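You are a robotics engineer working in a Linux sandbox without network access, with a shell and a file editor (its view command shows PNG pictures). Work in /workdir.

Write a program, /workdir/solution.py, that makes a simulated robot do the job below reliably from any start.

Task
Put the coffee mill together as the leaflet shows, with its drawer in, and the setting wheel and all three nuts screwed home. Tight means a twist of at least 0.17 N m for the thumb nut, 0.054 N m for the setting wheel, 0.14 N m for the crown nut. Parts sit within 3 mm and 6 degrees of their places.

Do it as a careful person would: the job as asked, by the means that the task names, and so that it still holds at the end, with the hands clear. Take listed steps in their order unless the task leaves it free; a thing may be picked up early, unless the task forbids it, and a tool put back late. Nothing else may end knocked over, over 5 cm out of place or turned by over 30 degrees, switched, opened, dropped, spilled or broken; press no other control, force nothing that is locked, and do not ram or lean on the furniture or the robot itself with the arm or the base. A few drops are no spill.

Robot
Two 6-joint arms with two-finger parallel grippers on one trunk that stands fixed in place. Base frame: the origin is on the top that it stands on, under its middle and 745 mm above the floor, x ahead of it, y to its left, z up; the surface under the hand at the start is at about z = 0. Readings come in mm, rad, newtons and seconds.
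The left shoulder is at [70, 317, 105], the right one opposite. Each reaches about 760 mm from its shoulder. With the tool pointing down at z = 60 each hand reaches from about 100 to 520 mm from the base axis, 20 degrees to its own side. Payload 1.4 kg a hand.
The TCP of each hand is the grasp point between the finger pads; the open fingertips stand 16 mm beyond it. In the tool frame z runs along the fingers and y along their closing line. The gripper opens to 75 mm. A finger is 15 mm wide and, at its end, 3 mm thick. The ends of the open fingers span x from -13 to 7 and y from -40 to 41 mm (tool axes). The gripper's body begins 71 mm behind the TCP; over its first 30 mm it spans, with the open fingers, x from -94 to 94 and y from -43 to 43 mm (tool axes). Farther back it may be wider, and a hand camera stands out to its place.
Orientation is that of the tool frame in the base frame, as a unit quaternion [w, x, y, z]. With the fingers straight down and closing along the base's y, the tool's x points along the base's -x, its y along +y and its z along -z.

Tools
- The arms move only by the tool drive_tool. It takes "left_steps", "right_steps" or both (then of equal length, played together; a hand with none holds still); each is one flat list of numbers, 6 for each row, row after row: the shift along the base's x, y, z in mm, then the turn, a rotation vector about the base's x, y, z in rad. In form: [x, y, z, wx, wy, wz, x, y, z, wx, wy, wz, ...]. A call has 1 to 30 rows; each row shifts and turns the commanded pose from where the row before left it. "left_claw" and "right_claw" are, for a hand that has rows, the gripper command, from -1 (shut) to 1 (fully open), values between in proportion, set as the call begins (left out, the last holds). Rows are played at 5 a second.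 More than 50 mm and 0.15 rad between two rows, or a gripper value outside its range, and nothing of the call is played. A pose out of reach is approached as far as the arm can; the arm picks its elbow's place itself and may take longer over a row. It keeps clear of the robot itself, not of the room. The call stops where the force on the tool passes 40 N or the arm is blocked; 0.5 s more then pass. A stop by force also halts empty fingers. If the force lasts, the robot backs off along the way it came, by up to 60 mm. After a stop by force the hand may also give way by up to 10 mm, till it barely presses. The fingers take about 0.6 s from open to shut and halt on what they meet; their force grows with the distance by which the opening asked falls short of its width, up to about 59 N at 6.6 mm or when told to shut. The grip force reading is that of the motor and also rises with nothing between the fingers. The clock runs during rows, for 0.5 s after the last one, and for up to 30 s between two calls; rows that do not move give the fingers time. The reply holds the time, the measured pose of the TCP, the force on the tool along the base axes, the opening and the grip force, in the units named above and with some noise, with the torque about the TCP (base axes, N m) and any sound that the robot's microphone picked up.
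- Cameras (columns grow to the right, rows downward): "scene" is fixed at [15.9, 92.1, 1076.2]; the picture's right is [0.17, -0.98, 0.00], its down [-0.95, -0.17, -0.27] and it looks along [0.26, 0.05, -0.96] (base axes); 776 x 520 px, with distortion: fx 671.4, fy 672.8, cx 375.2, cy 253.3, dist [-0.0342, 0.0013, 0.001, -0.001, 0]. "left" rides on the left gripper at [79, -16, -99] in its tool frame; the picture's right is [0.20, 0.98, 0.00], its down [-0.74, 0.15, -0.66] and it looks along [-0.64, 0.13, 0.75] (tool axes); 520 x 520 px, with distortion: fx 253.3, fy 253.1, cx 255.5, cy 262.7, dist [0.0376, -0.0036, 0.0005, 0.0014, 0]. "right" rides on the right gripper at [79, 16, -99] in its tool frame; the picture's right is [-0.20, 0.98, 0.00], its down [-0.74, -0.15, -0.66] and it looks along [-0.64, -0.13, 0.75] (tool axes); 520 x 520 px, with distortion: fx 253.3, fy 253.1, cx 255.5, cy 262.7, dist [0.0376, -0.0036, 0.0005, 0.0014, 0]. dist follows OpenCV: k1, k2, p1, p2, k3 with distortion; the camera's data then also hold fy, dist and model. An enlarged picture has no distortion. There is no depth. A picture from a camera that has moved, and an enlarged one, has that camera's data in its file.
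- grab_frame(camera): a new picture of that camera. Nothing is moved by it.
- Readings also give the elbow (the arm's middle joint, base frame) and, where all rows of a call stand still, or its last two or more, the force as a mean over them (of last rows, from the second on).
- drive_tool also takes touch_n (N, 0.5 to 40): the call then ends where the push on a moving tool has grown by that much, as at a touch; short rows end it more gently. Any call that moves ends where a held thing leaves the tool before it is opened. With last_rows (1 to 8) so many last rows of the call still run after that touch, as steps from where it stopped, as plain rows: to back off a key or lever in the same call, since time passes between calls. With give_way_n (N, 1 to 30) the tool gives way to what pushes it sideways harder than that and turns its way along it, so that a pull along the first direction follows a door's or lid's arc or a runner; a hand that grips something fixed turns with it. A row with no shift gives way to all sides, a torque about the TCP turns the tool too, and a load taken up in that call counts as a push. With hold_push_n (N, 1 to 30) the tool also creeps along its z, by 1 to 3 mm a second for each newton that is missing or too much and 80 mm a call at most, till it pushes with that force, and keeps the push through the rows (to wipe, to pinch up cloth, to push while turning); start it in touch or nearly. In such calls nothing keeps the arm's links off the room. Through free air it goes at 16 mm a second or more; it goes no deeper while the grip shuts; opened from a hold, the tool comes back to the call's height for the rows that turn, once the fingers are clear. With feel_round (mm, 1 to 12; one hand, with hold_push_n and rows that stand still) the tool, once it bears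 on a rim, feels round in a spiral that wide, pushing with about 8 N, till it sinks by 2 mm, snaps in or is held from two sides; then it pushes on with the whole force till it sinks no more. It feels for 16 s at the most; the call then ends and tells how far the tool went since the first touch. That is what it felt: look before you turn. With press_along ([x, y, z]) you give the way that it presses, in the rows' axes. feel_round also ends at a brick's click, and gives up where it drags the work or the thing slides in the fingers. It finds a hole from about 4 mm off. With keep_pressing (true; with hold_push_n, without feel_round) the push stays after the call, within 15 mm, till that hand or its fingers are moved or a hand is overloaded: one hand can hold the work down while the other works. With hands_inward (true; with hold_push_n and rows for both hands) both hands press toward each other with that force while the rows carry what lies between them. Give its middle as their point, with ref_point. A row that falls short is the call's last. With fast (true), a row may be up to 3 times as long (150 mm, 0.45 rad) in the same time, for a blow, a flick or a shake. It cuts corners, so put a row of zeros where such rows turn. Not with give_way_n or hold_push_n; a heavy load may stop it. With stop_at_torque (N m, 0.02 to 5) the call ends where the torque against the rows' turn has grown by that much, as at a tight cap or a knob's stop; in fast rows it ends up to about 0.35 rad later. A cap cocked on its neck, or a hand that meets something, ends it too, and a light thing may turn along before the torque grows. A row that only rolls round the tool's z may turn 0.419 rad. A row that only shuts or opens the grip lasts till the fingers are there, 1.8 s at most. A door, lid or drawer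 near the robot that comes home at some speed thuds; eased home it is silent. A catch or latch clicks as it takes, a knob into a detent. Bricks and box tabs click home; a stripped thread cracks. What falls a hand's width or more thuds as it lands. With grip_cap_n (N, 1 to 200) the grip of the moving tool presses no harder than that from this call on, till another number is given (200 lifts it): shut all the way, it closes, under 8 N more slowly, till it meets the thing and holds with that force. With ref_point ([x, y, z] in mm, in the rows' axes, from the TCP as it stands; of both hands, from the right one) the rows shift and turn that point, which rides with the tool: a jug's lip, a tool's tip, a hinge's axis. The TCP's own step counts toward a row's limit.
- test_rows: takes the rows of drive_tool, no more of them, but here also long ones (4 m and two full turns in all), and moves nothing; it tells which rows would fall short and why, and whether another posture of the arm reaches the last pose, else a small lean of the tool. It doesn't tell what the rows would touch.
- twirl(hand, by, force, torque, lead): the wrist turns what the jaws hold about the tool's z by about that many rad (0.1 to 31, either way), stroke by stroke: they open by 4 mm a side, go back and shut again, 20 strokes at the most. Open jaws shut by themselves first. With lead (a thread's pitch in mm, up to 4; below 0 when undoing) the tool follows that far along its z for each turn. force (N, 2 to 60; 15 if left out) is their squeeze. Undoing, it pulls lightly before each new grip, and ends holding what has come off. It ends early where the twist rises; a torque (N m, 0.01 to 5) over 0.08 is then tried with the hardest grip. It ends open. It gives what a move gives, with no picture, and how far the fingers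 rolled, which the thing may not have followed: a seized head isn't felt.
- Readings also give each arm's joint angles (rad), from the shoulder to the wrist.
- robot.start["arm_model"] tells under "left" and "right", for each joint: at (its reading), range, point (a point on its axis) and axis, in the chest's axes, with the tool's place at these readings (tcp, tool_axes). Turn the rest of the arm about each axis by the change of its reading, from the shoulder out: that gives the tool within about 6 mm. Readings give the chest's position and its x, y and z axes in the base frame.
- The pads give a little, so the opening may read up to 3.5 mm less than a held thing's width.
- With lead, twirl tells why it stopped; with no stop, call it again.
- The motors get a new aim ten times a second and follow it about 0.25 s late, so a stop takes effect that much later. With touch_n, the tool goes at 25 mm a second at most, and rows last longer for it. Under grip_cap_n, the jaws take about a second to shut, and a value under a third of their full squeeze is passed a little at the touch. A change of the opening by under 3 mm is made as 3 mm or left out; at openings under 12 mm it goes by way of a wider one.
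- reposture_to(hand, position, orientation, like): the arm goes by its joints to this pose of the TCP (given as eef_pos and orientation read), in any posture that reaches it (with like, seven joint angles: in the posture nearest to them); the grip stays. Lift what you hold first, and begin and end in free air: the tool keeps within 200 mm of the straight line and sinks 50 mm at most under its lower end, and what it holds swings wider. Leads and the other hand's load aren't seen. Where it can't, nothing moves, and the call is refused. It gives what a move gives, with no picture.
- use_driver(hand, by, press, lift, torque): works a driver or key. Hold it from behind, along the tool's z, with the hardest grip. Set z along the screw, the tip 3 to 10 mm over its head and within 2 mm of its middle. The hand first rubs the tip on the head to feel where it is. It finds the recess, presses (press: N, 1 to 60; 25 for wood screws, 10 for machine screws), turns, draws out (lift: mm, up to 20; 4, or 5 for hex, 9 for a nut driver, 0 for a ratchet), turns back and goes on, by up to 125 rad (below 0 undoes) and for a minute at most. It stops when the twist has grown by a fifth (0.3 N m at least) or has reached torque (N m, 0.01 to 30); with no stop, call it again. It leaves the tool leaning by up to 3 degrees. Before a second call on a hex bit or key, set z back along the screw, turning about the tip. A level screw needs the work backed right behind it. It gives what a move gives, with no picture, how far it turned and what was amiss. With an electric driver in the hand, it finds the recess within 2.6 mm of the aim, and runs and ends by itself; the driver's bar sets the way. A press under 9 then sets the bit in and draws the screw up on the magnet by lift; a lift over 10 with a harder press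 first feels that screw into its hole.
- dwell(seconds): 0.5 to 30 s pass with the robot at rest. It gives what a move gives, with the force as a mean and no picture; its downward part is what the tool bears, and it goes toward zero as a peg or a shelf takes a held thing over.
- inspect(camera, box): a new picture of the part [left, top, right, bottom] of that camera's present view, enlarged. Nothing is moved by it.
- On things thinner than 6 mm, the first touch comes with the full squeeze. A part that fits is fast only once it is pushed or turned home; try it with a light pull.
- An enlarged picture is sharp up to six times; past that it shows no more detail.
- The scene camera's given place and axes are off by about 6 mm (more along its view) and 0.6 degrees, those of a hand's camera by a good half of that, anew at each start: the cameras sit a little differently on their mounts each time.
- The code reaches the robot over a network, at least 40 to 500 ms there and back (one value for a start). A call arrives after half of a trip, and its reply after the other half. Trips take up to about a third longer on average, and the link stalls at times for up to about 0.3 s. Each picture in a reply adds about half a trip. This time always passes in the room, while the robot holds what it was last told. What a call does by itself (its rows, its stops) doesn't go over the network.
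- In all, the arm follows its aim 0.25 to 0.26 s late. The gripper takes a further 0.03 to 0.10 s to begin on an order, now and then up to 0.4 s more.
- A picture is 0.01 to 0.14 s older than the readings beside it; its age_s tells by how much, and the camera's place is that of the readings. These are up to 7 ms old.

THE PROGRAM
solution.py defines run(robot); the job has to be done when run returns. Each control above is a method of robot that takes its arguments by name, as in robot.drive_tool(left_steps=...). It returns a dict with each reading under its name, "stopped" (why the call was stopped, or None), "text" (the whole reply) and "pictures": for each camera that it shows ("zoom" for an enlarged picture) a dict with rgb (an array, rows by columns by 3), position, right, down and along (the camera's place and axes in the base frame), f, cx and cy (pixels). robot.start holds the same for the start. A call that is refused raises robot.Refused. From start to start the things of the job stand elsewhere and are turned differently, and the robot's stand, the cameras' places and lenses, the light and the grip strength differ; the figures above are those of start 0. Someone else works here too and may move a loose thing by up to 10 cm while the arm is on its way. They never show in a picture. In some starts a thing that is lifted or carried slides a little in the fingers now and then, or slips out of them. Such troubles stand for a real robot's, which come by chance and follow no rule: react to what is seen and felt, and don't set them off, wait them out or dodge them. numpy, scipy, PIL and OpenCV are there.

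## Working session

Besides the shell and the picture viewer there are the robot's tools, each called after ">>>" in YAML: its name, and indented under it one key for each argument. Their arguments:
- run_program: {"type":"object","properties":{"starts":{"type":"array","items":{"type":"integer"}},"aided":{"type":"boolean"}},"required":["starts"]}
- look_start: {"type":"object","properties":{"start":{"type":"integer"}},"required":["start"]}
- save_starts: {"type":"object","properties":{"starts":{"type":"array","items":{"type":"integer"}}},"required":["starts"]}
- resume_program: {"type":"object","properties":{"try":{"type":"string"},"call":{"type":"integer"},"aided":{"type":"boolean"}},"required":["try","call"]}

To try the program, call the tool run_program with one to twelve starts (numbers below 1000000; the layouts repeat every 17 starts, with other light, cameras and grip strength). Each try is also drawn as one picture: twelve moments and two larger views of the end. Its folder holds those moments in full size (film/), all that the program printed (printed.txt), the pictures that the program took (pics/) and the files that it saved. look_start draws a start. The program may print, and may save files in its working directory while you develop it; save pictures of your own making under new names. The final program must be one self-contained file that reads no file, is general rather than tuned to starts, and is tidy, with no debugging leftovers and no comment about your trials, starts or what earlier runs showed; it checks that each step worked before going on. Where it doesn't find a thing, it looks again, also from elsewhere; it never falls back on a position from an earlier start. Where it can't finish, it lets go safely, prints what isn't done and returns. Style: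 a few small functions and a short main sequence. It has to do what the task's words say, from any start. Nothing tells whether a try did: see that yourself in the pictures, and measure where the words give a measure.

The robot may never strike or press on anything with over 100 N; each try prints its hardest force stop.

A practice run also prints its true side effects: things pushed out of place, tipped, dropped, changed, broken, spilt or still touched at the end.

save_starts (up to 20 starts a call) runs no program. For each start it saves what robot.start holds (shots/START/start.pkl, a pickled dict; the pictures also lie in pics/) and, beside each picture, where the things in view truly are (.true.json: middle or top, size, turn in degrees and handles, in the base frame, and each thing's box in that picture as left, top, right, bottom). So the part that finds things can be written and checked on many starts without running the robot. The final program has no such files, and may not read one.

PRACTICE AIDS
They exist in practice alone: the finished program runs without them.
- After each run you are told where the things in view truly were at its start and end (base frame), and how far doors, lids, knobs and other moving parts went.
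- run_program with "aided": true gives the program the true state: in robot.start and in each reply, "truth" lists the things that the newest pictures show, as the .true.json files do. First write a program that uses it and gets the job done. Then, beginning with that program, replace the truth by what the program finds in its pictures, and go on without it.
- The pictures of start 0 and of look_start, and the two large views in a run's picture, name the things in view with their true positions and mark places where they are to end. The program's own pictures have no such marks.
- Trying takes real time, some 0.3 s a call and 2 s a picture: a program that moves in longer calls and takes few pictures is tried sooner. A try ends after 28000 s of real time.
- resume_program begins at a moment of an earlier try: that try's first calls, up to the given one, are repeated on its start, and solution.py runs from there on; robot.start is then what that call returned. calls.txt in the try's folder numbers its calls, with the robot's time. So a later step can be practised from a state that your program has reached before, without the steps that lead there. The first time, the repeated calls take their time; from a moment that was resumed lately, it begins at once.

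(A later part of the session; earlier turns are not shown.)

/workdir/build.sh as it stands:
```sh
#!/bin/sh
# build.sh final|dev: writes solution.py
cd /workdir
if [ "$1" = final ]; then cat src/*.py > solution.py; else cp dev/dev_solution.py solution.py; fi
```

```bash
cd /workdir && cat src/c_vision.py; ./build.sh final; python -c "import solution; print('ok')"; awk 'length>130' solution.py | wc -l; wc solution.py
```

```text
# ---------------------------------------------------------------- fitting models to pictures

class View:
    """An undistorted picture, with the pose of its camera."""

    def __init__(self, picture, pose):
        self.rgb, self.pose = picture["rgb"], pose
        self.f, self.centre = picture["f"], np.array([picture["cx"], picture["cy"]])
        self.size = np.array(self.rgb.shape[1::-1])
        self.smooth = cv2.GaussianBlur(np.log(self.rgb.astype(np.float32) + 30), (0, 0), 0.9)
        self.maps = {}

    def pixels(self, points):
        local = apply(inv(self.pose), points)
        return self.f * local[..., :2] / np.maximum(local[..., 2:], 1e-3) + self.centre

    def holds(self, pixels, margin=3):
        return ((pixels > margin) & (pixels < self.size - 1 - margin)).all(-1)

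    def on_plane(self, pixels, z):
        rays = np.insert((pixels - self.centre) / self.f, 2, 1, axis=-1) @ self.pose[:3, :3].T
        return self.pose[:3, 3] + rays * (z - self.pose[2, 3]) / rays[..., 2:]

    def hidden(self, points, meshes):
        """Which of the points lie behind a face of the meshes."""
        eye = self.pose[:3, 3]
        rays = (points - eye) * (1 - 0.7 / norm(points - eye))[:, None]
        hidden = np.zeros(len(points), bool)
        pixels = self.pixels(points)
        for mesh in meshes:
            corners = self.pixels(mesh.points)
            near = np.flatnonzero(~hidden & (pixels >= corners.min(0)).all(1) & (pixels <= corners.max(0)).all(1))
            if not len(near):
                continue
            depth = ((mesh.points[mesh.quads[:, 0]] - eye) * mesh.normals).sum(1)
            quads = mesh.points[mesh.quads[depth < 0]] - eye
            sides = np.cross(quads, np.roll(quads, -1, 1))
            behind = rays[near] @ mesh.normals[depth < 0].T < depth[depth < 0]
            for k in range(4):
                behind &= rays[near] @ sides[:, k].T <= 1e-6
            hidden[near] = behind.any(1)
        return hidden

    def contour(self, mesh, others=(), spacing=5):
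        """Points along the visible edges of a mesh, and the edges' directions."""
        eye = self.pose[:3, 3]
        front = ((mesh.points[mesh.quads[:, 0]] - eye) * mesh.normals).sum(1) < 0
        left, right = front[mesh.edges[:, 2]], front[mesh.edges[:, 3]]
        edges = mesh.edges[(left != right) | (mesh.sharp & left)]
        start, run = mesh.points[edges[:, 0]], mesh.points[edges[:, 1]] - mesh.points[edges[:, 0]]
        middle = start + run / 2 - eye
        lengths = self.f * norm(np.cross(run, middle)) / norm(middle) ** 2 / spacing
        ends = np.cumsum(lengths)
        marks = np.arange(0.5, min(ends[-1], 9000))
        edge = np.searchsorted(ends, marks)
        points = start[edge] + run[edge] * (1 - (ends[edge] - marks) / lengths[edge])[:, None]
        keep = self.holds(self.pixels(points))
        keep[keep] = ~self.hidden(points[keep], [mesh, *others])
        return points[keep], (run[edge] / norm(run[edge])[:, None])[keep]

    def normals(self, points, directions):
        along = self.pixels(points + 0.05 * directions) - self.pixels(points)
        return along[..., ::-1] * [-1, 1] / (norm(along)[..., None] + 1e-12)

    def edges_across(self, pixels, normals, reach):
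        """Offsets and strengths (0 to 1) of the clearest edges along each normal."""
        steps = np.arange(-reach - 2, reach + 3)
        lines = pixels[:, None] + steps[:, None] * normals[:, None]
        profile = sum(cv2.remap(self.smooth, (lines + side * normals[:, None, ::-1] * [1, -1]).astype(np.float32),
                                None, cv2.INTER_LINEAR, borderMode=cv2.BORDER_REPLICATE) for side in (-2, 0, 2)) / 3
        slope = norm(profile[:, 2:] - profile[:, :-2])
        before, here, after = slope[:, :-2], slope[:, 1:-1], slope[:, 2:]
        offsets = steps[2:-2] + 0.5 * (after - before) / np.maximum(2 * here - before - after, 1e-6)
        peaks = np.where((here >= before) & (here > after), here, 0)
        best = np.argsort(-peaks, 1)[:, :4]
        peaks = np.take_along_axis(peaks, best, 1)
        strength = peaks ** 2 / (peaks ** 2 + 0.06 ** 2) * np.sqrt(peaks / (peaks[:, :1] + 1e-9))
        return np.clip(np.take_along_axis(offsets, best, 1), -reach - 1, reach + 1), strength

    def edge_maps(self, blur):
        """For eight directions, how near each pixel is to an edge of that direction, less what clutter would give."""
        if blur not in self.maps:
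            image = cv2.GaussianBlur(self.smooth, (0, 0), 0.8)
            dx, dy = (cv2.Sobel(image, cv2.CV_32F, *order) for order in ((1, 0), (0, 1)))
            channel = np.argmax(dx * dx + dy * dy, 2)[..., None]
            dx, dy = (np.take_along_axis(d, channel, 2)[..., 0] for d in (dx, dy))
            edges = cv2.Canny((dx * 1000).astype(np.int16), (dy * 1000).astype(np.int16), 70, 150, L2gradient=True) > 0
            angle = np.degrees(np.arctan2(dy, dx))
            maps = []
            for k in range(8):
                off = ~(edges & (abs(wrap(angle - 22.5 * k, 180)) < 22))
                near = np.exp(-0.5 * (np.minimum(cv2.distanceTransform(off.astype(np.uint8), cv2.DIST_L2, 3), 99)
                                      / blur) ** 2)
                maps.append(near - 0.7 * cv2.blur(near, (int(10 * blur), int(10 * blur))))
            self.maps[blur] = np.array(maps)
        return self.maps[blur]

    def match(self, points, directions, shifts, blur, mask=None):
        """How well a contour lies on the picture's edges when shifted by each of the shifts, or rows of shifts."""
        normals = self.normals(points, directions)
        bins = np.round(np.degrees(np.arctan2(normals[:, 1], normals[:, 0])) / 22.5).astype(int) % 8
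        to_local = self.pose[:3, :3].astype(np.float32)
        local = np.float32((points - self.pose[:3, 3]) @ to_local) + np.float32(shifts @ to_local).reshape(len(shifts), -1, 3)
        pixels = np.rint(self.f * local[..., :2] / np.maximum(local[..., 2:], 1) + self.centre).astype(int)
        u, v = np.moveaxis(np.clip(pixels, 0, self.size - 1), -1, 0)
        return (self.edge_maps(blur)[bins, v, u] * self.holds(pixels) * (1 if mask is None else mask[v, u])).sum(1)

    def score(self, mesh, others=()):
        """How well a mesh's contour lies on the picture's edges."""
        points, directions = self.contour(mesh, others, 9)
        return self.match(points, directions, np.zeros((1, 3)), 3)[0] / np.sqrt(len(points) + 1)

    def covered(self, *meshes):
        """Which pixels the meshes cover."""
        mask = np.zeros(self.rgb.shape[:2], np.uint8)
        for mesh in meshes:
            ahead = (apply(inv(self.pose), mesh.points)[mesh.quads, 2] > 5).all(1)
            for quad in np.int32(self.pixels(mesh.points)[mesh.quads[ahead]]):
                cv2.fillConvexPoly(mask, quad, 1)
        return mask > 0

    def tints(self):
        """For each pixel, the logarithms of red over green, of blue over green and of the brightness."""
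        mixes = np.float32([[1, 0, 1 / 3], [-1, -1, 1 / 3], [0, 1, 1 / 3]])
        return np.log(cv2.blur(self.rgb, (3, 3)) + np.float32(8)) @ mixes

    def tint_of(self, mesh, others):
        tints = self.tints()[self.covered(mesh) & ~self.covered(*others)]
        return np.median(tints, 0) if len(tints) else np.zeros(3)


def likeness(tints, tint):
    return np.exp(-0.5 * norm((tints - tint) / [0.2, 0.25, 0.55]) ** 2)


def edge_terms(view, mesh, others, reach):
    """Contour points, how their pixel offsets depend on their shifts, and the edges near them."""
    points, directions = view.contour(mesh, others)
    if not len(points):
        return points, points, np.zeros((0, 4)), np.zeros((0, 4))
    pixels, normals = view.pixels(points), view.normals(points, directions)
    depth = apply(inv(view.pose), points)[:, 2:]
    pull = np.c_[normals * view.f, -(normals * (pixels - view.centre)).sum(1)] / depth @ view.pose[:3, :3].T
    return points, pull, *view.edges_across(pixels, normals, reach)


def settle_edges(slopes, offsets, strengths, stiffness, rest, widths):
    """The step that brings the contour points onto edges, held by a spring toward the step `rest`."""
    step = np.zeros(slopes.shape[1])
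    for width in widths:
        misses = offsets - (slopes @ step)[:, None]
        weights = strengths * np.exp(-0.5 * (misses / width) ** 2)
        weights /= (weights.sum(1, keepdims=True) + 0.15) * 8 * width ** 2
        firmness = slopes.T @ (slopes * weights.sum(1)[:, None]) + stiffness
        step = np.linalg.solve(firmness, slopes.T @ (weights * offsets).sum(1) + stiffness @ rest)
    support = (strengths * (abs(offsets - (slopes @ step)[:, None]) < 1.6)).max(1)
    return step, support, firmness


class Guess:
    """A mesh at a pose that may be off by `slack` along and about the axes (mm, degrees).

    A fit refines the pose and sets `support`, the share of the visible contour that lies on edges, `seen`, the number
    of contour points, and `firmness`, the inverse of the pose's covariance.
    """

    def __init__(self, mesh, pose, slack, axes=np.eye(3)):
        self.mesh, self.pose, self.first = mesh, pose, pose
        turned = np.kron(np.eye(2), axes)
        self.stiffness = turned @ np.diag(1 / np.r_[slack[:3], np.radians(slack[3:])] ** 2) @ turned.T
        self.support, self.seen, self.firmness = 0.0, 0, self.stiffness


def fit(views, guesses, others=(), reaches=(12, 5, 3)):
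    """Fits meshes to the edges in pictures, and returns the first. Further views move a little to agree with the first."""
    eyes = [Guess(None, view.pose, [1e-3] * 6 if view is views[0] else [2, 2, 2, 0.3, 0.3, 0.3]) for view in views]
    unknowns = guesses + eyes
    for reach in reaches:
        placed, terms = [guess.mesh.moved(guess.pose) for guess in guesses], []
        for eye, view in enumerate(views, len(guesses)):
            for index, mesh in enumerate(placed):
                points, pull, *edges = edge_terms(view, mesh, [*others, *placed[:index], *placed[index + 1:]], reach)
                slopes = np.zeros((len(points), len(unknowns), 6))
                for column, sign in ((index, 1), (eye, -1)):
                    slopes[:, column] = sign * np.c_[pull, np.cross(points - unknowns[column].pose[:3, 3], pull)]
                terms.append((np.full(len(points), index), slopes.reshape(len(points), 6 * len(unknowns)), *edges))
        owners, *terms = map(np.concatenate, zip(*terms))
        step, support, firmness = settle_edges(
            *terms, block_diag(*[guess.stiffness for guess in unknowns]),
            np.concatenate([gap(guess.pose, guess.first) for guess in unknowns]),
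            np.geomspace(reach / 2, max(reach / 6, 0.8), 8))
        for index, guess in enumerate(unknowns):
            own = slice(6 * index, 6 * index + 6)
            guess.pose, guess.firmness, guess.seen = nudge(guess.pose, step[own]), firmness[own, own], sum(owners == index)
            guess.support = support[owners == index].sum() / max(guess.seen, 15)
        for view, eye in zip(views, eyes):
            view.pose = eye.pose
    return guesses[0]


def best_of(guesses):
    return max(guesses, key=lambda guess: guess.support)


def slide(view, mesh, pose, reach, others=(), axes=None, yaws=(0,)):
    """Shifts a mesh by up to `reach`, across the view or along two axes, and turns it, to where its contour fits best."""
    pixel = norm(pose[:3, 3] - view.pose[:3, 3]) / view.f
    stride = max(2, reach / pixel / 40)
    steps = np.arange(-reach, reach, stride * pixel)
    shifts = np.stack(np.meshgrid(steps, steps), -1).reshape(-1, 2) @ (view.pose if axes is None else axes)[:3, :2].T
    best = (0, pose)
    for yaw in yaws:
        points, directions = view.contour(mesh.moved(pose @ at(yaw=yaw)), others, spacing=9)
        if len(points) >= 8:
            scores = view.match(points, directions, shifts, 3 if stride < 4 else 5) / np.sqrt(len(points))
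            best = max(best, (scores.max(), at(*shifts[scores.argmax()]) @ pose @ at(yaw=yaw)), key=lambda pair: pair[0])
    return best[1]


def search(view, mesh, tint, rest, symmetry, others):
    """Where on the table a mesh may be, as (score, pose); rest is how it lies there, but for its place and turn."""
    eye, side = view.pose[:3, 3], view.pose[2, 3] / 4
    coloured = cv2.dilate(likeness(view.tints(), tint) * ~view.covered(*others), np.ones((9, 9)))
    cells = np.mgrid[slice(*TABLE[0], side), slice(*TABLE[1], side), 0:1].reshape(3, -1).T
    found = []
    for cell in cells[view.holds(view.pixels(cells), -20) & (norm(cells - eye) < 2.2 * eye[2])]:
        pixel = norm(cell - eye) / view.f
        size = norm(np.ptp(mesh.points, axis=0)) / pixel
        blur = int(np.clip(size / 30, 2, 5))
        steps = np.arange(-side / 2, side / 2 + blur * pixel, blur * pixel)
        shifts = np.stack(np.meshgrid(steps, steps, [0]), -1).reshape(-1, 3)
        best = (0, None)
        for yaw in np.arange(0, symmetry, np.clip(280 * blur / size, 4, 15)) if symmetry > ROUND else [0]:
            pose = at(*cell, yaw) @ rest
            points, directions = view.contour(mesh.moved(pose), spacing=np.clip(size / 12, 3, 12))
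            if len(points) > 15:
                scores = view.match(points, directions, shifts, blur, coloured) / (len(points) + 15)
                best = max(best, (scores.max(), at(*shifts[scores.argmax()]) @ pose), key=lambda pair: pair[0])
        if best[0] > 0.1:
            found.append(best)
    return found


def swivel(view, mesh, pose, others=()):
    """Turns a mesh about the camera, by up to 9 degrees about each of its axes, to where its contour fits best."""
    eye, best = view.pose[:3, 3], (0, np.zeros(3))
    points, directions = view.contour(mesh.moved(pose), others, spacing=9)
    for twist in np.arange(-9, 9.1, 1.5):
        turns = np.radians(np.insert(np.mgrid[-9:9.1:0.5, -9:9.1:0.5].reshape(2, -1).T, 2, twist, 1)) @ view.pose[:3, :3].T
        scores = view.match(points, directions, np.cross(turns[:, None], points - eye), 5) * (1 - 5 * norm(turns) ** 2)
        best = max(best, (scores.max(), turns[scores.argmax()]), key=lambda pair: pair[0])
    return at(*eye) @ turn(best[1]) @ at(*-eye) @ pose
ok
0
  2110  13376 112054 solution.py
```

>>> run_program:
  starts: [188,189,190,191,194,195,196,197,198,199,200,201]
  aided: false

```text
start 188: the program ran to its end; ended at 1995 s after 1155 calls; force stops 0; side effects: none; picture: runs/059_start188/film.png
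truly, at the start (base frame, mm): mill box middle [395.0, -87.0, 69.0], turned -66.0 degrees; grounds drawer middle [296.0, 275.0, 29.0], turned -94.0 degrees; burr seat middle [294.0, 141.0, 21.0], turned -4.0 degrees; burr ring middle [431.0, 200.0, 18.0], turned -94.0 degrees; burr spindle middle [431.0, 124.0, 64.0], turned -94.0 degrees; bean hopper middle [425.0, -420.0, 24.0], turned -91.0 degrees; brass pillar middle [443.0, 302.0, 33.0], turned -94.0 degrees; brass pillar middle [440.0, 256.0, 33.0], turned -94.0 degrees; bearing bridge middle [398.0, -330.0, 19.0], turned -1.0 degrees; thrust washer middle [263.0, -326.0, 18.0], turned -91.0 degrees; mill crank middle [338.0, -265.0, 34.0], turned -1.0 degrees; thumb nut middle [246.0, -386.0, 14.0], turned -91.0 degrees; setting wheel middle [311.0, -383.0, 13.0], turned -91.0 degrees; crown nut middle [310.0, -442.0, 17.0], turned -91.0 degrees; crank board middle [347.0, -353.0, 8.0], turned -91.0 degrees; burr board middle [356.0, 209.0, 11.0], turned -94.0 degrees
truly, at the end (base frame, mm): mill box middle [238.0, -91.0, 69.0], turned 91.0 degrees; grounds drawer middle [253.0, -91.0, 31.0], turned 90.0 degrees; burr seat middle [229.0, -91.0, 66.0], turned 91.0 degrees; burr ring middle [228.0, -91.0, 77.0], turned -179.0 degrees; burr spindle middle [229.0, -91.0, 111.0], turned 179.0 degrees; bean hopper middle [228.0, -92.0, 97.0], turned 2.0 degrees; brass pillar middle [228.0, -41.0, 92.0], turned -148.0 degrees; brass pillar middle [230.0, -142.0, 92.0], turned 122.0 degrees; bearing bridge middle [229.0, -91.0, 120.0], turned 92.0 degrees; mill crank middle [229.0, -71.0, 161.0], turned 91.0 degrees; thumb nut middle [230.0, -141.0, 129.0], turned -10.0 degrees; thumb nut middle [228.0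, -41.0, 129.0], turned 10.0 degrees; setting wheel middle [229.0, -91.0, 133.0], turned -61.0 degrees; crown nut middle [229.0, -91.0, 160.0], turned -69.0 degrees; crank board middle [347.0, -353.0, 8.0], turned -91.0 degrees

start 189: the program ran to its end; ended at 626 s after 342 calls; force stops 0; side effects: cm spindle is still touched; picture: runs/059_start189/film.png
truly, at the start (base frame, mm): mill box middle [290.0, 181.0, 69.0], turned -93.0 degrees; grounds drawer middle [255.0, 519.0, 29.0], turned -85.0 degrees; burr seat middle [274.0, 386.0, 21.0], turned 5.0 degrees; burr ring middle [400.0, 466.0, 18.0], turned -85.0 degrees; burr spindle middle [413.0, 391.0, 64.0], turned -85.0 degrees; bean hopper middle [443.0, -175.0, 24.0], turned -88.0 degrees; brass pillar middle [396.0, 568.0, 33.0], turned -85.0 degrees; brass pillar middle [400.0, 523.0, 33.0], turned -85.0 degrees; bearing bridge middle [410.0, -86.0, 19.0], turned 2.0 degrees; thrust washer middle [275.0, -90.0, 18.0], turned -88.0 degrees; mill crank middle [347.0, -25.0, 34.0], turned 2.0 degrees; thumb nut middle [262.0, -151.0, 14.0], turned -88.0 degrees; thumb nut middle [264.0, -206.0, 14.0], turned -88.0 degrees; setting wheel middle [327.0, -144.0, 13.0], turned -88.0 degrees; crown nut middle [329.0, -204.0, 17.0], turned -88.0 degrees; burr board middle [325.0, 463.0, 11.0], turned -85.0 degrees
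truly, at the end (base frame, mm): mill box middle [241.0, 107.0, 69.0], turned -81.0 degrees; grounds drawer middle [227.0, 104.0, 31.0], turned -81.0 degrees; burr seat middle [250.0, 108.0, 67.0], turned -81.0 degrees; burr ring middle [249.0, 108.0, 77.0], turned 160.0 degrees; burr spindle middle [46.0, 536.0, 128.0], turned 11.0 degrees; brass pillar middle [396.0, 569.0, 33.0], turned -85.0 degrees; brass pillar middle [400.0, 523.0, 33.0], turned -85.0 degrees; mill crank middle [347.0, -25.0, 34.0], turned 2.0 degrees; burr board middle [325.0, 463.0, 11.0], turned -85.0 degrees
Trouble with the spindle: the spindle isn't seen between the fingers.
Trouble with the spindle: the spindle isn't seen between the fingers.
Trouble with the spindle: the spindle isn't seen between the fingers.
Trouble with the spindle: the spindle isn't seen between the fingers.
Trouble with the spindle: the spindle isn't seen between the fingers.
Trouble with the spindle: the spindle isn't seen between the fingers.
Trouble with the spindle: the spindle isn't seen between the fingers.
Stopped: the spindle couldn't be put on. Not done: spindle, hopper, first pillar, second pillar, bridge, first thumb nut, second thumb nut, thrust washer, setting wheel, crank, crown nut.

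start 190: the program ran to its end; ended at 1623 s after 1100 calls; force stops 0; side effects: none; picture: runs/059_start190/film.png
truly, at the start (base frame, mm): mill box middle [380.0, 196.0, 69.0], turned -71.0 degrees; grounds drawer middle [288.0, 544.0, 29.0], turned -96.0 degrees; burr seat middle [279.0, 410.0, 21.0], turned -6.0 degrees; burr ring middle [419.0, 463.0, 18.0], turned -96.0 degrees; burr spindle middle [415.0, 387.0, 64.0], turned -96.0 degrees; bean hopper middle [429.0, -186.0, 24.0], turned -94.0 degrees; brass pillar middle [435.0, 563.0, 33.0], turned -96.0 degrees; brass pillar middle [430.0, 518.0, 33.0], turned -96.0 degrees; bearing bridge middle [405.0, -94.0, 19.0], turned -4.0 degrees; thrust washer middle [271.0, -84.0, 18.0], turned -94.0 degrees; mill crank middle [349.0, -27.0, 34.0], turned -4.0 degrees; thumb nut middle [251.0, -143.0, 14.0], turned -94.0 degrees; thumb nut middle [247.0, -198.0, 14.0], turned -94.0 degrees; setting wheel middle [317.0, -143.0, 13.0], turned -94.0 degrees; crown nut middle [312.0, -203.0, 17.0], turned -94.0 degrees; crank board middle [354.0, -116.0, 8.0], turned -94.0 degrees
truly, at the end (base frame, mm): mill box middle [246.0, 103.0, 69.0], turned -81.0 degrees; grounds drawer middle [232.0, 100.0, 31.0], turned -81.0 degrees; burr seat middle [255.0, 104.0, 66.0], turned -81.0 degrees; burr ring middle [255.0, 104.0, 77.0], turned 161.0 degrees; burr spindle middle [255.0, 104.0, 111.0], turned -170.0 degrees; bean hopper middle [255.0, 104.0, 97.0], turned -16.0 degrees; brass pillar middle [247.0, 154.0, 92.0], turned -164.0 degrees; brass pillar middle [262.0, 54.0, 92.0], turned -161.0 degrees; bearing bridge middle [255.0, 104.0, 120.0], turned -81.0 degrees; mill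 crank middle [258.0, 85.0, 161.0], turned -81.0 degrees; thumb nut middle [247.0, 154.0, 129.0], turned -25.0 degrees; thumb nut middle [262.0, 55.0, 129.0], turned -58.0 degrees; setting wheel middle [255.0, 104.0, 133.0], turned -74.0 degrees; crown nut middle [255.0, 104.0, 160.0], turned -71.0 degrees; burr board middle [345.0, 475.0, 11.0], turned -97.0 degrees

start 191: the program ran to its end; ended at 1756 s after 1150 calls; force stops 0; side effects: none; picture: runs/059_start191/film.png
truly, at the start (base frame, mm): mill box middle [380.0, 207.0, 69.0], turned -60.0 degrees; grounds drawer middle [283.0, 537.0, 29.0], turned -92.0 degrees; burr seat middle [285.0, 403.0, 21.0], turned -2.0 degrees; burr ring middle [420.0, 467.0, 18.0], turned -92.0 degrees; burr spindle middle [423.0, 391.0, 64.0], turned -92.0 degrees; bean hopper middle [428.0, -171.0, 24.0], turned -89.0 degrees; brass pillar middle [429.0, 569.0, 33.0], turned -92.0 degrees; brass pillar middle [427.0, 523.0, 33.0], turned -92.0 degrees; bearing bridge middle [395.0, -82.0, 19.0], turned 1.0 degrees; thrust washer middle [260.0, -85.0, 18.0], turned -89.0 degrees; mill crank middle [333.0, -21.0, 34.0], turned 1.0 degrees; thumb nut middle [247.0, -146.0, 14.0], turned -89.0 degrees; thumb nut middle [248.0, -201.0, 14.0], turned -89.0 degrees; setting wheel middle [312.0, -139.0, 13.0], turned -89.0 degrees; crown nut middle [313.0, -199.0, 17.0], turned -89.0 degrees; crank board middle [346.0, -108.0, 8.0], turned -89.0 degrees
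truly, at the end (base frame, mm): mill box middle [243.0, 103.0, 69.0], turned -96.0 degrees; grounds drawer middle [229.0, 104.0, 31.0], turned -96.0 degrees; burr seat middle [252.0, 103.0, 66.0], turned -96.0 degrees; burr ring middle [253.0, 103.0, 77.0], turned 144.0 degrees; burr spindle middle [253.0, 103.0, 111.0], turned 177.0 degrees; bean hopper middle [253.0, 103.0, 97.0], turned -36.0 degrees; brass pillar middle [257.0, 153.0, 92.0], turned -179.0 degrees; brass pillar middle [247.0, 53.0, 92.0], turned -179.0 degrees; bearing bridge middle [252.0, 103.0, 120.0], turned -96.0 degrees; mill crank middle [251.0, 83.0, 161.0], turned -94.0 degrees; thumb nut middle [257.0, 152.0, 129.0], turned -52.0 degrees; thumb nut middle [247.0, 53.0, 129.0], turned -56.0 degrees; setting wheel middle [253.0, 103.0, 133.0], turned -53.0 degrees; crown nut middle [253.0, 103.0, 160.0], turned 21.0 degrees; burr board middle [345.0, 473.0, 11.0], turned -92.0 degrees
Trouble with the first thumb nut: the mill isn't where it was.

start 194: the program ran to its end; ended at 1651 s after 1073 calls; force stops 0; side effects: none; picture: runs/059_start194/film.png
truly, at the start (base frame, mm): mill box middle [377.0, 193.0, 69.0], turned -107.0 degrees; grounds drawer middle [294.0, 518.0, 29.0], turned -95.0 degrees; burr seat middle [290.0, 384.0, 21.0], turned -5.0 degrees; burr ring middle [428.0, 442.0, 18.0], turned -95.0 degrees; burr spindle middle [427.0, 365.0, 64.0], turned -95.0 degrees; bean hopper middle [425.0, -161.0, 24.0], turned -89.0 degrees; brass pillar middle [441.0, 543.0, 33.0], turned -95.0 degrees; brass pillar middle [437.0, 497.0, 33.0], turned -95.0 degrees; bearing bridge middle [393.0, -72.0, 19.0], turned 1.0 degrees; thrust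 washer middle [258.0, -76.0, 18.0], turned -89.0 degrees; mill crank middle [330.0, -11.0, 34.0], turned 1.0 degrees; thumb nut middle [245.0, -136.0, 14.0], turned -89.0 degrees; thumb nut middle [246.0, -191.0, 14.0], turned -89.0 degrees; setting wheel middle [309.0, -129.0, 13.0], turned -89.0 degrees; crown nut middle [311.0, -189.0, 17.0], turned -89.0 degrees; crank board middle [344.0, -98.0, 8.0], turned -89.0 degrees
truly, at the end (base frame, mm): mill box middle [258.0, 114.0, 69.0], turned -81.0 degrees; grounds drawer middle [244.0, 112.0, 31.0], turned -81.0 degrees; burr seat middle [266.0, 114.0, 66.0], turned -82.0 degrees; burr ring middle [266.0, 114.0, 77.0], turned -174.0 degrees; burr spindle middle [267.0, 115.0, 111.0], turned 98.0 degrees; bean hopper middle [265.0, 115.0, 99.0], turned -24.0 degrees; brass pillar middle [258.0, 165.0, 92.0], turned -141.0 degrees; brass pillar middle [274.0, 65.0, 92.0], turned -168.0 degrees; bearing bridge middle [266.0, 115.0, 120.0], turned -82.0 degrees; mill crank middle [270.0, 95.0, 161.0], turned -81.0 degrees; thumb nut middle [274.0, 66.0, 129.0], turned -62.0 degrees; thumb nut middle [259.0, 165.0, 129.0], turned -30.0 degrees; setting wheel middle [267.0, 115.0, 133.0], turned -140.0 degrees; crown nut middle [253.0, 115.0, 96.0], turned 80.0 degrees; burr board middle [353.0, 452.0, 11.0], turned -94.0 degrees
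Trouble with the crown nut: the fingers missed the crown nut.
Trouble with the crown nut: the fingers missed the crown nut.
Trouble with the crown nut: the fingers missed the crown nut.
Trouble with the crown nut: the fingers missed the crown nut.
Trouble with the crown nut: the fingers missed the crown nut.
Trouble with the crown nut: the fingers missed the crown nut.
Trouble with the crown nut: the fingers missed the crown nut.
Stopped: the crown nut couldn't be put on. Not done: crown nut.

start 195: the program ran to its end; ended at 1855 s after 1138 calls; force stops 0; side effects: none; picture: runs/059_start195/film.png
truly, at the start (base frame, mm): mill box middle [301.0, 203.0, 69.0], turned -72.0 degrees; grounds drawer middle [264.0, 511.0, 29.0], turned -86.0 degrees; burr seat middle [279.0, 378.0, 21.0], turned 4.0 degrees; burr ring middle [407.0, 454.0, 18.0], turned -86.0 degrees; burr spindle middle [417.0, 378.0, 64.0], turned -86.0 degrees; bean hopper middle [435.0, -170.0, 24.0], turned -90.0 degrees; brass pillar middle [406.0, 556.0, 33.0], turned -86.0 degrees; brass pillar middle [409.0, 510.0, 33.0], turned -86.0 degrees; bearing bridge middle [405.0, -80.0, 19.0], turned 0.0 degrees; thrust washer middle [270.0, -80.0, 18.0], turned -90.0 degrees; mill crank middle [344.0, -17.0, 34.0], turned 0.0 degrees; thumb nut middle [255.0, -140.0, 14.0], turned -90.0 degrees; thumb nut middle [255.0, -195.0, 14.0], turned -90.0 degrees; setting wheel middle [320.0, -135.0, 13.0], turned -90.0 degrees; crown nut middle [320.0, -195.0, 17.0], turned -90.0 degrees; crank board middle [355.0, -105.0, 8.0], turned -90.0 degrees
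truly, at the end (base frame, mm): mill box middle [209.0, 101.0, 69.0], turned -91.0 degrees; grounds drawer middle [195.0, 102.0, 31.0], turned -91.0 degrees; burr seat middle [217.0, 100.0, 66.0], turned -91.0 degrees; burr ring middle [217.0, 99.0, 77.0], turned 150.0 degrees; burr spindle middle [217.0, 100.0, 111.0], turned 175.0 degrees; bean hopper middle [217.0, 99.0, 97.0], turned -30.0 degrees; brass pillar middle [217.0, 50.0, 92.0], turned 179.0 degrees; brass pillar middle [218.0, 151.0, 92.0], turned -144.0 degrees; bearing bridge middle [217.0, 100.0, 120.0], turned -91.0 degrees; mill crank middle [217.0, 80.0, 161.0], turned -89.0 degrees; thumb nut middle [218.0, 150.0, 129.0], turned -39.0 degrees; thumb nut middle [217.0, 50.0, 129.0], turned -36.0 degrees; setting wheel middle [217.0, 100.0, 133.0], turned -94.0 degrees; crown nut middle [217.0, 100.0, 160.0], turned 25.0 degrees; burr board middle [332.0, 453.0, 11.0], turned -86.0 degrees

start 196: the program ran to its end; ended at 1941 s after 1066 calls; force stops 0; side effects: none; picture: runs/059_start196/film.png
truly, at the start (base frame, mm): mill box middle [298.0, 214.0, 69.0], turned -80.0 degrees; grounds drawer middle [275.0, 508.0, 29.0], turned -87.0 degrees; burr seat middle [288.0, 375.0, 21.0], turned 3.0 degrees; burr ring middle [417.0, 449.0, 18.0], turned -87.0 degrees; burr spindle middle [426.0, 374.0, 64.0], turned -87.0 degrees; bean hopper middle [424.0, -169.0, 24.0], turned -89.0 degrees; brass pillar middle [417.0, 551.0, 33.0], turned -87.0 degrees; brass pillar middle [419.0, 506.0, 33.0], turned -87.0 degrees; bearing bridge middle [392.0, -79.0, 19.0], turned 1.0 degrees; thrust washer middle [257.0, -81.0, 18.0], turned -89.0 degrees; mill crank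 middle [330.0, -17.0, 34.0], turned 1.0 degrees; thumb nut middle [243.0, -142.0, 14.0], turned -89.0 degrees; thumb nut middle [244.0, -197.0, 14.0], turned -89.0 degrees; setting wheel middle [308.0, -136.0, 13.0], turned -89.0 degrees; crown nut middle [309.0, -196.0, 17.0], turned -89.0 degrees; crank board middle [343.0, -105.0, 8.0], turned -89.0 degrees
truly, at the end (base frame, mm): mill box middle [212.0, 106.0, 69.0], turned -90.0 degrees; grounds drawer middle [198.0, 107.0, 31.0], turned -90.0 degrees; burr seat middle [220.0, 107.0, 66.0], turned -91.0 degrees; burr ring middle [221.0, 107.0, 77.0], turned 150.0 degrees; burr spindle middle [221.0, 107.0, 111.0], turned 180.0 degrees; bean hopper middle [221.0, 106.0, 97.0], turned -31.0 degrees; brass pillar middle [221.0, 157.0, 92.0], turned -147.0 degrees; brass pillar middle [220.0, 56.0, 92.0], turned -177.0 degrees; bearing bridge middle [221.0, 107.0, 120.0], turned -91.0 degrees; mill crank middle [221.0, 87.0, 161.0], turned -90.0 degrees; thumb nut middle [221.0, 156.0, 129.0], turned -41.0 degrees; thumb nut middle [220.0, 56.0, 129.0], turned -67.0 degrees; setting wheel middle [221.0, 107.0, 133.0], turned -90.0 degrees; crown nut middle [221.0, 107.0, 160.0], turned -111.0 degrees; burr board middle [342.0, 450.0, 11.0], turned -87.0 degrees

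start 197: the program ran to its end; ended at 2060 s after 543 calls; force stops 0; side effects: none; picture: runs/059_start197/film.png
truly, at the start (base frame, mm): mill box middle [219.0, 204.0, 69.0], turned -73.0 degrees; grounds drawer middle [189.0, 539.0, 29.0], turned -93.0 degrees; burr seat middle [188.0, 404.0, 21.0], turned -3.0 degrees; burr ring middle [324.0, 465.0, 18.0], turned -93.0 degrees; burr spindle middle [325.0, 389.0, 64.0], turned -93.0 degrees; bean hopper middle [335.0, -199.0, 24.0], turned -88.0 degrees; brass pillar middle [335.0, 566.0, 33.0], turned -93.0 degrees; brass pillar middle [332.0, 521.0, 33.0], turned -93.0 degrees; bearing bridge middle [302.0, -110.0, 19.0], turned 2.0 degrees; thrust washer middle [167.0, -114.0, 18.0], turned -88.0 degrees; mill crank middle [239.0, -49.0, 34.0], turned 2.0 degrees; thumb nut middle [154.0, -175.0, 14.0], turned -88.0 degrees; thumb nut middle [156.0, -230.0, 14.0], turned -88.0 degrees; setting wheel middle [219.0, -167.0, 13.0], turned -88.0 degrees; crown nut middle [221.0, -227.0, 17.0], turned -88.0 degrees; burr board middle [250.0, 473.0, 11.0], turned -93.0 degrees
truly, at the end (base frame, mm): mill box middle [315.0, 94.0, 69.0], turned -148.0 degrees; grounds drawer middle [246.0, 197.0, 25.0], turned -148.0 degrees; burr seat middle [188.0, 404.0, 21.0], turned -3.0 degrees; burr ring middle [324.0, 465.0, 18.0], turned -93.0 degrees; burr spindle middle [325.0, 389.0, 64.0], turned -93.0 degrees; bean hopper middle [335.0, -199.0, 24.0], turned -88.0 degrees; brass pillar middle [335.0, 566.0, 33.0], turned -93.0 degrees; brass pillar middle [332.0, 521.0, 33.0], turned -93.0 degrees; bearing bridge middle [302.0, -110.0, 19.0], turned 2.0 degrees; thrust washer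 middle [167.0, -114.0, 18.0], turned -88.0 degrees; mill crank middle [239.0, -49.0, 34.0], turned 2.0 degrees; burr board middle [250.0, 473.0, 11.0], turned -93.0 degrees
Trouble with the drawer: the drawer has slipped.
Trouble with the drawer: the drawer can't be found.
Trouble with the drawer: the drawer can't be found.
Stopped: the drawer couldn't be put on. Not done: drawer, burr seat, burr ring, spindle, hopper, first pillar, second pillar, bridge, first thumb nut, second thumb nut, thrust washer, setting wheel, crank, crown nut.

start 198: the program ran to its end; ended at 2221 s after 1485 calls; force stops 0; side effects: none; picture: runs/059_start198/film.png
truly, at the start (base frame, mm): mill box middle [317.0, -96.0, 69.0], turned -89.0 degrees; grounds drawer middle [244.0, 302.0, 29.0], turned -97.0 degrees; burr seat middle [233.0, 168.0, 21.0], turned -7.0 degrees; burr ring middle [374.0, 219.0, 18.0], turned -97.0 degrees; burr spindle middle [369.0, 143.0, 64.0], turned -97.0 degrees; bean hopper middle [389.0, -404.0, 24.0], turned -90.0 degrees; brass pillar middle [391.0, 320.0, 33.0], turned -97.0 degrees; brass pillar middle [386.0, 274.0, 33.0], turned -97.0 degrees; bearing bridge middle [359.0, -314.0, 19.0], turned 0.0 degrees; thrust washer middle [224.0, -314.0, 18.0], turned -90.0 degrees; mill crank middle [298.0, -251.0, 34.0], turned 0.0 degrees; thumb nut middle [209.0, -374.0, 14.0], turned -90.0 degrees; thumb nut middle [209.0, -429.0, 14.0], turned -90.0 degrees; setting wheel middle [274.0, -369.0, 13.0], turned -90.0 degrees; crown nut middle [274.0, -429.0, 17.0], turned -90.0 degrees; crank board middle [309.0, -339.0, 8.0], turned -90.0 degrees
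truly, at the end (base frame, mm): mill box middle [234.0, -128.0, 69.0], turned 88.0 degrees; grounds drawer middle [248.0, -128.0, 31.0], turned 88.0 degrees; burr seat middle [226.0, -127.0, 66.0], turned -92.0 degrees; burr ring middle [226.0, -127.0, 77.0], turned 178.0 degrees; burr spindle middle [226.0, -127.0, 111.0], turned 178.0 degrees; bean hopper middle [226.0, -128.0, 97.0], turned -2.0 degrees; brass pillar middle [227.0, -77.0, 92.0], turned -152.0 degrees; brass pillar middle [224.0, -178.0, 92.0], turned 142.0 degrees; bearing bridge middle [226.0, -127.0, 120.0], turned 88.0 degrees; mill crank middle [226.0, -107.0, 161.0], turned 88.0 degrees; thumb nut middle [224.0, -177.0, 129.0], turned 54.0 degrees; thumb nut middle [227.0, -77.0, 129.0], turned 54.0 degrees; setting wheel middle [226.0, -127.0, 133.0], turned -65.0 degrees; crown nut middle [226.0, -127.0, 160.0], turned -77.0 degrees; crank board middle [309.0, -339.0, 8.0], turned -90.0 degrees; burr board middle [300.0, 233.0, 11.0], turned -97.0 degrees
Trouble with the burr seat: the left hand doesn't reach.
Trouble with the first pillar: the first pillar has slipped.
Trouble with the first pillar: the left hand was stopped: stopped in row 6 (left hand): the held thing left the tool; the commanded pose is now the measured one.
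Trouble with the crown nut: the fingers missed the crank's knob.
Trouble with the crown nut: the right hand doesn't reach.

start 199: the program ran to its end; ended at 1969 s after 1218 calls; force stops 0; side effects: none; picture: runs/059_start199/film.png
truly, at the start (base frame, mm): mill box middle [333.0, 199.0, 69.0], turned -93.0 degrees; grounds drawer middle [260.0, 497.0, 29.0], turned -86.0 degrees; burr seat middle [276.0, 364.0, 21.0], turned 4.0 degrees; burr ring middle [404.0, 442.0, 18.0], turned -86.0 degrees; burr spindle middle [415.0, 366.0, 64.0], turned -86.0 degrees; bean hopper middle [432.0, -187.0, 24.0], turned -84.0 degrees; brass pillar middle [401.0, 544.0, 33.0], turned -86.0 degrees; brass pillar middle [405.0, 498.0, 33.0], turned -86.0 degrees; bearing bridge middle [392.0, -101.0, 19.0], turned 6.0 degrees; thrust washer middle [258.0, -115.0, 18.0], turned -84.0 degrees; mill crank middle [325.0, -44.0, 34.0], turned 6.0 degrees; thumb nut middle [249.0, -176.0, 14.0], turned -84.0 degrees; thumb nut middle [255.0, -230.0, 14.0], turned -84.0 degrees; setting wheel middle [314.0, -164.0, 13.0], turned -84.0 degrees; crown nut middle [320.0, -224.0, 17.0], turned -84.0 degrees; crank board middle [345.0, -131.0, 8.0], turned -84.0 degrees
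truly, at the end (base frame, mm): mill box middle [243.0, 85.0, 69.0], turned -92.0 degrees; grounds drawer middle [229.0, 85.0, 31.0], turned -91.0 degrees; burr seat middle [252.0, 84.0, 66.0], turned -92.0 degrees; burr ring middle [253.0, 84.0, 77.0], turned 177.0 degrees; burr spindle middle [252.0, 83.0, 111.0], turned -98.0 degrees; bean hopper middle [253.0, 84.0, 97.0], turned -1.0 degrees; brass pillar middle [253.0, 135.0, 92.0], turned -153.0 degrees; brass pillar middle [250.0, 35.0, 92.0], turned -177.0 degrees; bearing bridge middle [252.0, 84.0, 120.0], turned -92.0 degrees; mill crank middle [252.0, 63.0, 161.0], turned -92.0 degrees; thumb nut middle [253.0, 134.0, 129.0], turned -13.0 degrees; thumb nut middle [250.0, 34.0, 129.0], turned -26.0 degrees; setting wheel middle [252.0, 83.0, 133.0], turned -73.0 degrees; crown nut middle [252.0, 83.0, 160.0], turned 44.0 degrees; burr board middle [329.0, 440.0, 11.0], turned -86.0 degrees
Trouble with the spindle: the spindle isn't seen between the fingers.
Trouble with the spindle: the left hand doesn't reach.
Trouble with the spindle: the left hand doesn't reach.
Trouble with the second pillar: the left hand was stopped: stopped in row 18 (left hand): the held thing left the tool; the commanded pose is now the measured one.
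Trouble with the second thumb nut: the right hand was stopped: stopped in row 5 (right hand): the held thing left the tool; the commanded pose is now the measured one.

start 200: the program ran to its end; ended at 1884 s after 1185 calls; force stops 0; side effects: none; picture: runs/059_start200/film.png
truly, at the start (base frame, mm): mill box middle [350.0, -71.0, 69.0], turned -81.0 degrees; grounds drawer middle [282.0, 305.0, 29.0], turned -97.0 degrees; burr seat middle [271.0, 171.0, 21.0], turned -7.0 degrees; burr ring middle [412.0, 222.0, 18.0], turned -97.0 degrees; burr spindle middle [407.0, 146.0, 64.0], turned -97.0 degrees; bean hopper middle [424.0, -389.0, 24.0], turned -85.0 degrees; brass pillar middle [430.0, 323.0, 33.0], turned -97.0 degrees; brass pillar middle [424.0, 277.0, 33.0], turned -97.0 degrees; bearing bridge middle [386.0, -302.0, 19.0], turned 5.0 degrees; thrust washer middle [252.0, -313.0, 18.0], turned -85.0 degrees; mill crank middle [320.0, -244.0, 34.0], turned 5.0 degrees; setting wheel middle [306.0, -364.0, 13.0], turned -85.0 degrees; crown nut middle [311.0, -424.0, 17.0], turned -85.0 degrees; crank board middle [339.0, -331.0, 8.0], turned -85.0 degrees; burr board middle [338.0, 235.0, 11.0], turned -97.0 degrees; yellow t-shirt middle [604.0, 328.0, 32.0], its own corners (two of the hem, then the upper outer ends) [[569.0, 324.0, 2.0], [601.0, 311.0, 1.0], [664.0, 243.0, 1.0], [579.0, 426.0, 5.0]], the middle of its top edge [645.0, 351.0, 2.0], 19% lying open
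truly, at the end (base frame, mm): mill box middle [227.0, -89.0, 69.0], turned 91.0 degrees; grounds drawer middle [241.0, -90.0, 31.0], turned 91.0 degrees; burr seat middle [219.0, -90.0, 66.0], turned -89.0 degrees; burr ring middle [219.0, -90.0, 77.0], turned -177.0 degrees; burr spindle middle [219.0, -90.0, 111.0], turned -177.0 degrees; bean hopper middle [219.0, -90.0, 97.0], turned 2.0 degrees; brass pillar middle [218.0, -39.0, 92.0], turned -147.0 degrees; brass pillar middle [220.0, -140.0, 92.0], turned 123.0 degrees; bearing bridge middle [220.0, -90.0, 120.0], turned 91.0 degrees; mill crank middle [219.0, -70.0, 161.0], turned 92.0 degrees; thumb nut middle [218.0, -40.0, 129.0], turned -16.0 degrees; thumb nut middle [220.0, -140.0, 129.0], turned 16.0 degrees; setting wheel middle [219.0, -90.0, 133.0], turned -60.0 degrees; crown nut middle [219.0, -90.0, 160.0], turned 13.0 degrees; crank board middle [339.0, -331.0, 8.0], turned -85.0 degrees
Trouble with the drawer: the drawer has slipped.
Trouble with the drawer: the left hand was stopped: stopped in row 9 (left hand): the held thing left the tool; the commanded pose is now the measured one.
Trouble with the burr seat: the box isn't where it was.
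Trouble with the crown nut: the right hand was stopped: stopped in row 8 (right hand): the held thing left the tool; the commanded pose is now the measured one.

start 201: the program ran to its end; ended at 2293 s after 1231 calls; force stops 0; side effects: none; picture: runs/059_start201/film.png
truly, at the start (base frame, mm): mill box middle [196.0, 213.0, 69.0], turned -90.0 degrees; grounds drawer middle [195.0, 535.0, 29.0], turned -92.0 degrees; burr seat middle [197.0, 401.0, 21.0], turned -2.0 degrees; burr ring middle [332.0, 464.0, 18.0], turned -92.0 degrees; burr spindle middle [335.0, 388.0, 64.0], turned -92.0 degrees; bean hopper middle [330.0, -170.0, 24.0], turned -95.0 degrees; brass pillar middle [341.0, 566.0, 33.0], turned -92.0 degrees; brass pillar middle [339.0, 520.0, 33.0], turned -92.0 degrees; bearing bridge middle [307.0, -78.0, 19.0], turned -5.0 degrees; thrust washer middle [172.0, -67.0, 18.0], turned -95.0 degrees; mill crank middle [251.0, -10.0, 34.0], turned -5.0 degrees; thumb nut middle [153.0, -125.0, 14.0], turned -95.0 degrees; thumb nut middle [148.0, -180.0, 14.0], turned -95.0 degrees; setting wheel middle [218.0, -126.0, 13.0], turned -95.0 degrees; crown nut middle [213.0, -185.0, 17.0], turned -95.0 degrees; burr board middle [257.0, 471.0, 11.0], turned -92.0 degrees
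truly, at the end (base frame, mm): mill box middle [246.0, 135.0, 69.0], turned -80.0 degrees; grounds drawer middle [232.0, 133.0, 31.0], turned -80.0 degrees; burr seat middle [254.0, 136.0, 66.0], turned -80.0 degrees; burr ring middle [254.0, 136.0, 77.0], turned 162.0 degrees; burr spindle middle [255.0, 136.0, 111.0], turned -79.0 degrees; bean hopper middle [254.0, 137.0, 97.0], turned -18.0 degrees; brass pillar middle [263.0, 87.0, 92.0], turned -165.0 degrees; brass pillar middle [247.0, 186.0, 92.0], turned -132.0 degrees; bearing bridge middle [255.0, 136.0, 120.0], turned -80.0 degrees; mill crank middle [259.0, 116.0, 161.0], turned -79.0 degrees; thumb nut middle [246.0, 186.0, 129.0], turned -23.0 degrees; thumb nut middle [263.0, 88.0, 129.0], turned -56.0 degrees; setting wheel middle [255.0, 136.0, 133.0], turned 55.0 degrees; crown nut middle [255.0, 136.0, 160.0], turned -23.0 degrees; burr board middle [257.0, 472.0, 11.0], turned -92.0 degrees
Trouble with the second thumb nut: the fingers missed the second thumb nut.
```

```bash
cd /workdir && cp solution.py /tmp/final_059.py && rm -rf /tmp/src_059 && cp -r src /tmp/src_059 && ls runs/059_start189 && cat dev/pics.py && cat dev/calls.py && tail -5 runs/059_start189/calls.txt
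```

```text
calls.txt
film
film.png
pics
printed.txt
solution.py
import sys,glob,cv2,numpy as np,json,re
# pics.py run t0 t1 every [cols size]: pictures of an unlogged run between two times
d=glob.glob(f'/workdir/runs/{sys.argv[1]}*')[0]; t0,t1,ev=map(float,sys.argv[2:5]); cols=int(sys.argv[5]) if len(sys.argv)>5 else 6; size=int(sys.argv[6]) if len(sys.argv)>6 else 260
calls=[l.split() for l in open(d+'/calls.txt')]; ins=[(int(c[0]),float(c[1])) for c in calls if c[3]=='inspect']
P=sorted(glob.glob(d+'/pics/*_zoom.png'),key=lambda p:int(re.search(r'(\d+)_zoom',p)[1]))
print(len(ins),len(P))
sel=[(c,p) for c,p in zip(ins,P) if t0<=c[1]<=t1]
sel=[s for k,s in enumerate(sel) if k%ev<(2 if ev>2 else 1)]
g=[]
for (n,t),p in sel:
    im=cv2.resize(cv2.imread(p),(size,size),interpolation=cv2.INTER_AREA); cv2.putText(im,f'{n} {t:.0f}s',(3,14),0,.45,(0,255,255),1); g.append(im)
while len(g)%cols: g.append(g[0]*0)
cv2.imwrite('/workdir/v/out.png',np.vstack([np.hstack(g[i:i+cols]) for i in range(0,len(g),cols)])); print(len(sel))
import sys,json,glob,numpy as np
run,a,b=sys.argv[1],int(sys.argv[2]),int(sys.argv[3])
for l in open(glob.glob(f'/workdir/runs/{run}*')[0]+'/log.jsonl'):
    l=json.loads(l)
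    if a<=l['n']<=b and 'time' in l['r']:
        r=l['r']; k=l['args']; hs=[h for h in ('left','right') if h+'_steps' in k or k.get('hand')==h] or ['left']
        for h in hs:
            rows=np.array(k.get(h+'_steps',[0]*6)).reshape(-1,6); s=rows.sum(0)
            print(l['n'],f"t{r['time']:.0f}",h[0],len(rows),s[:3].round(1),np.degrees(s[3:]).round(0),{x:round(y,2) for x,y in k.items() if 'steps' not in x and not isinstance(y,(list,str))} or '','p',r[h+'_eef_pos'],'F',r[h+'_force'],'T',r[h+'_wrist_torque'],'w',r[h+'_grip_width'],r[h+'_grip_force'],(r['stopped'] or '')[:40])
338 609.4 s drive_tool
339 609.5 s inspect
340 615.7 s drive_tool
341 622.5 s drive_tool
342 625.8 s drive_tool
```

View /workdir/runs/059_start189/film.png

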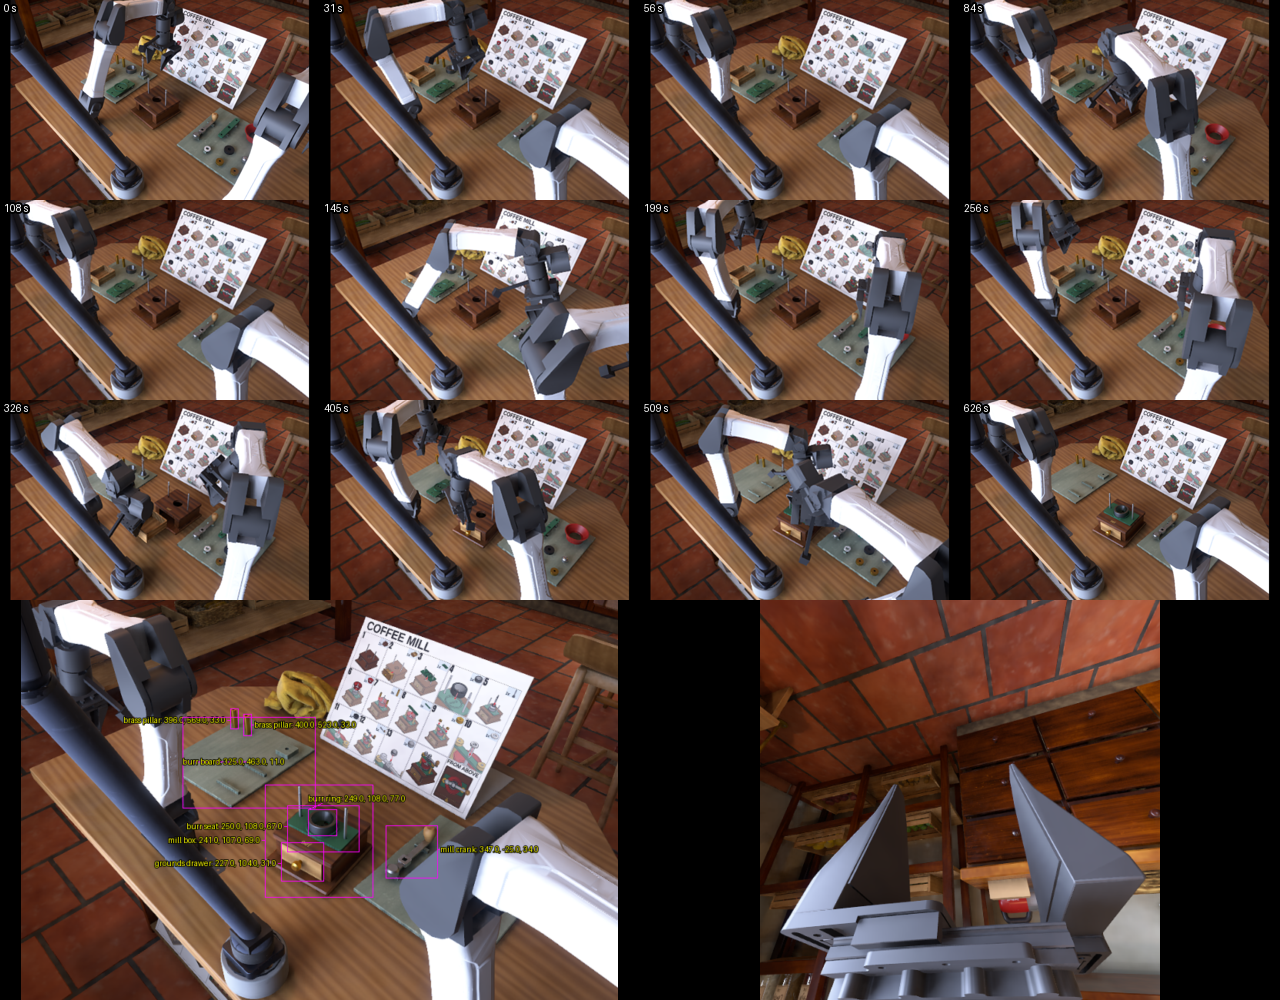

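```bash
cd /workdir && tail -45 runs/059_start189/calls.txt | tr '\n' ';'; python dev/pics.py 059_start189 540 630 1 5 300
```

```text
298 531.2 s drive_tool;299 532.1 s drive_tool;300 533.1 s drive_tool;301 534.2 s drive_tool;302 534.4 s inspect;303 536.1 s drive_tool;304 537.2 s drive_tool;305 540.0 s drive_tool;306 543.2 s drive_tool;307 543.4 s inspect;308 552.6 s inspect;309 553.3 s inspect;310 554.9 s drive_tool;311 555.9 s drive_tool;312 558.5 s drive_tool;313 558.6 s inspect;314 560.2 s drive_tool;315 561.3 s drive_tool;316 564.0 s drive_tool;317 566.0 s drive_tool;318 566.2 s inspect;319 574.6 s inspect;320 575.3 s inspect;321 577.0 s drive_tool;322 578.2 s drive_tool;323 580.7 s drive_tool;324 580.9 s inspect;325 582.5 s drive_tool;326 583.5 s drive_tool;327 586.3 s drive_tool;328 588.5 s drive_tool;329 588.6 s inspect;330 598.6 s inspect;331 599.3 s inspect;332 600.9 s drive_tool;333 602.1 s drive_tool;334 604.6 s drive_tool;335 604.8 s inspect;336 606.4 s drive_tool;337 607.5 s drive_tool;338 609.4 s drive_tool;339 609.5 s inspect;340 615.7 s drive_tool;341 622.5 s drive_tool;342 625.8 s drive_tool;161 161
13
```

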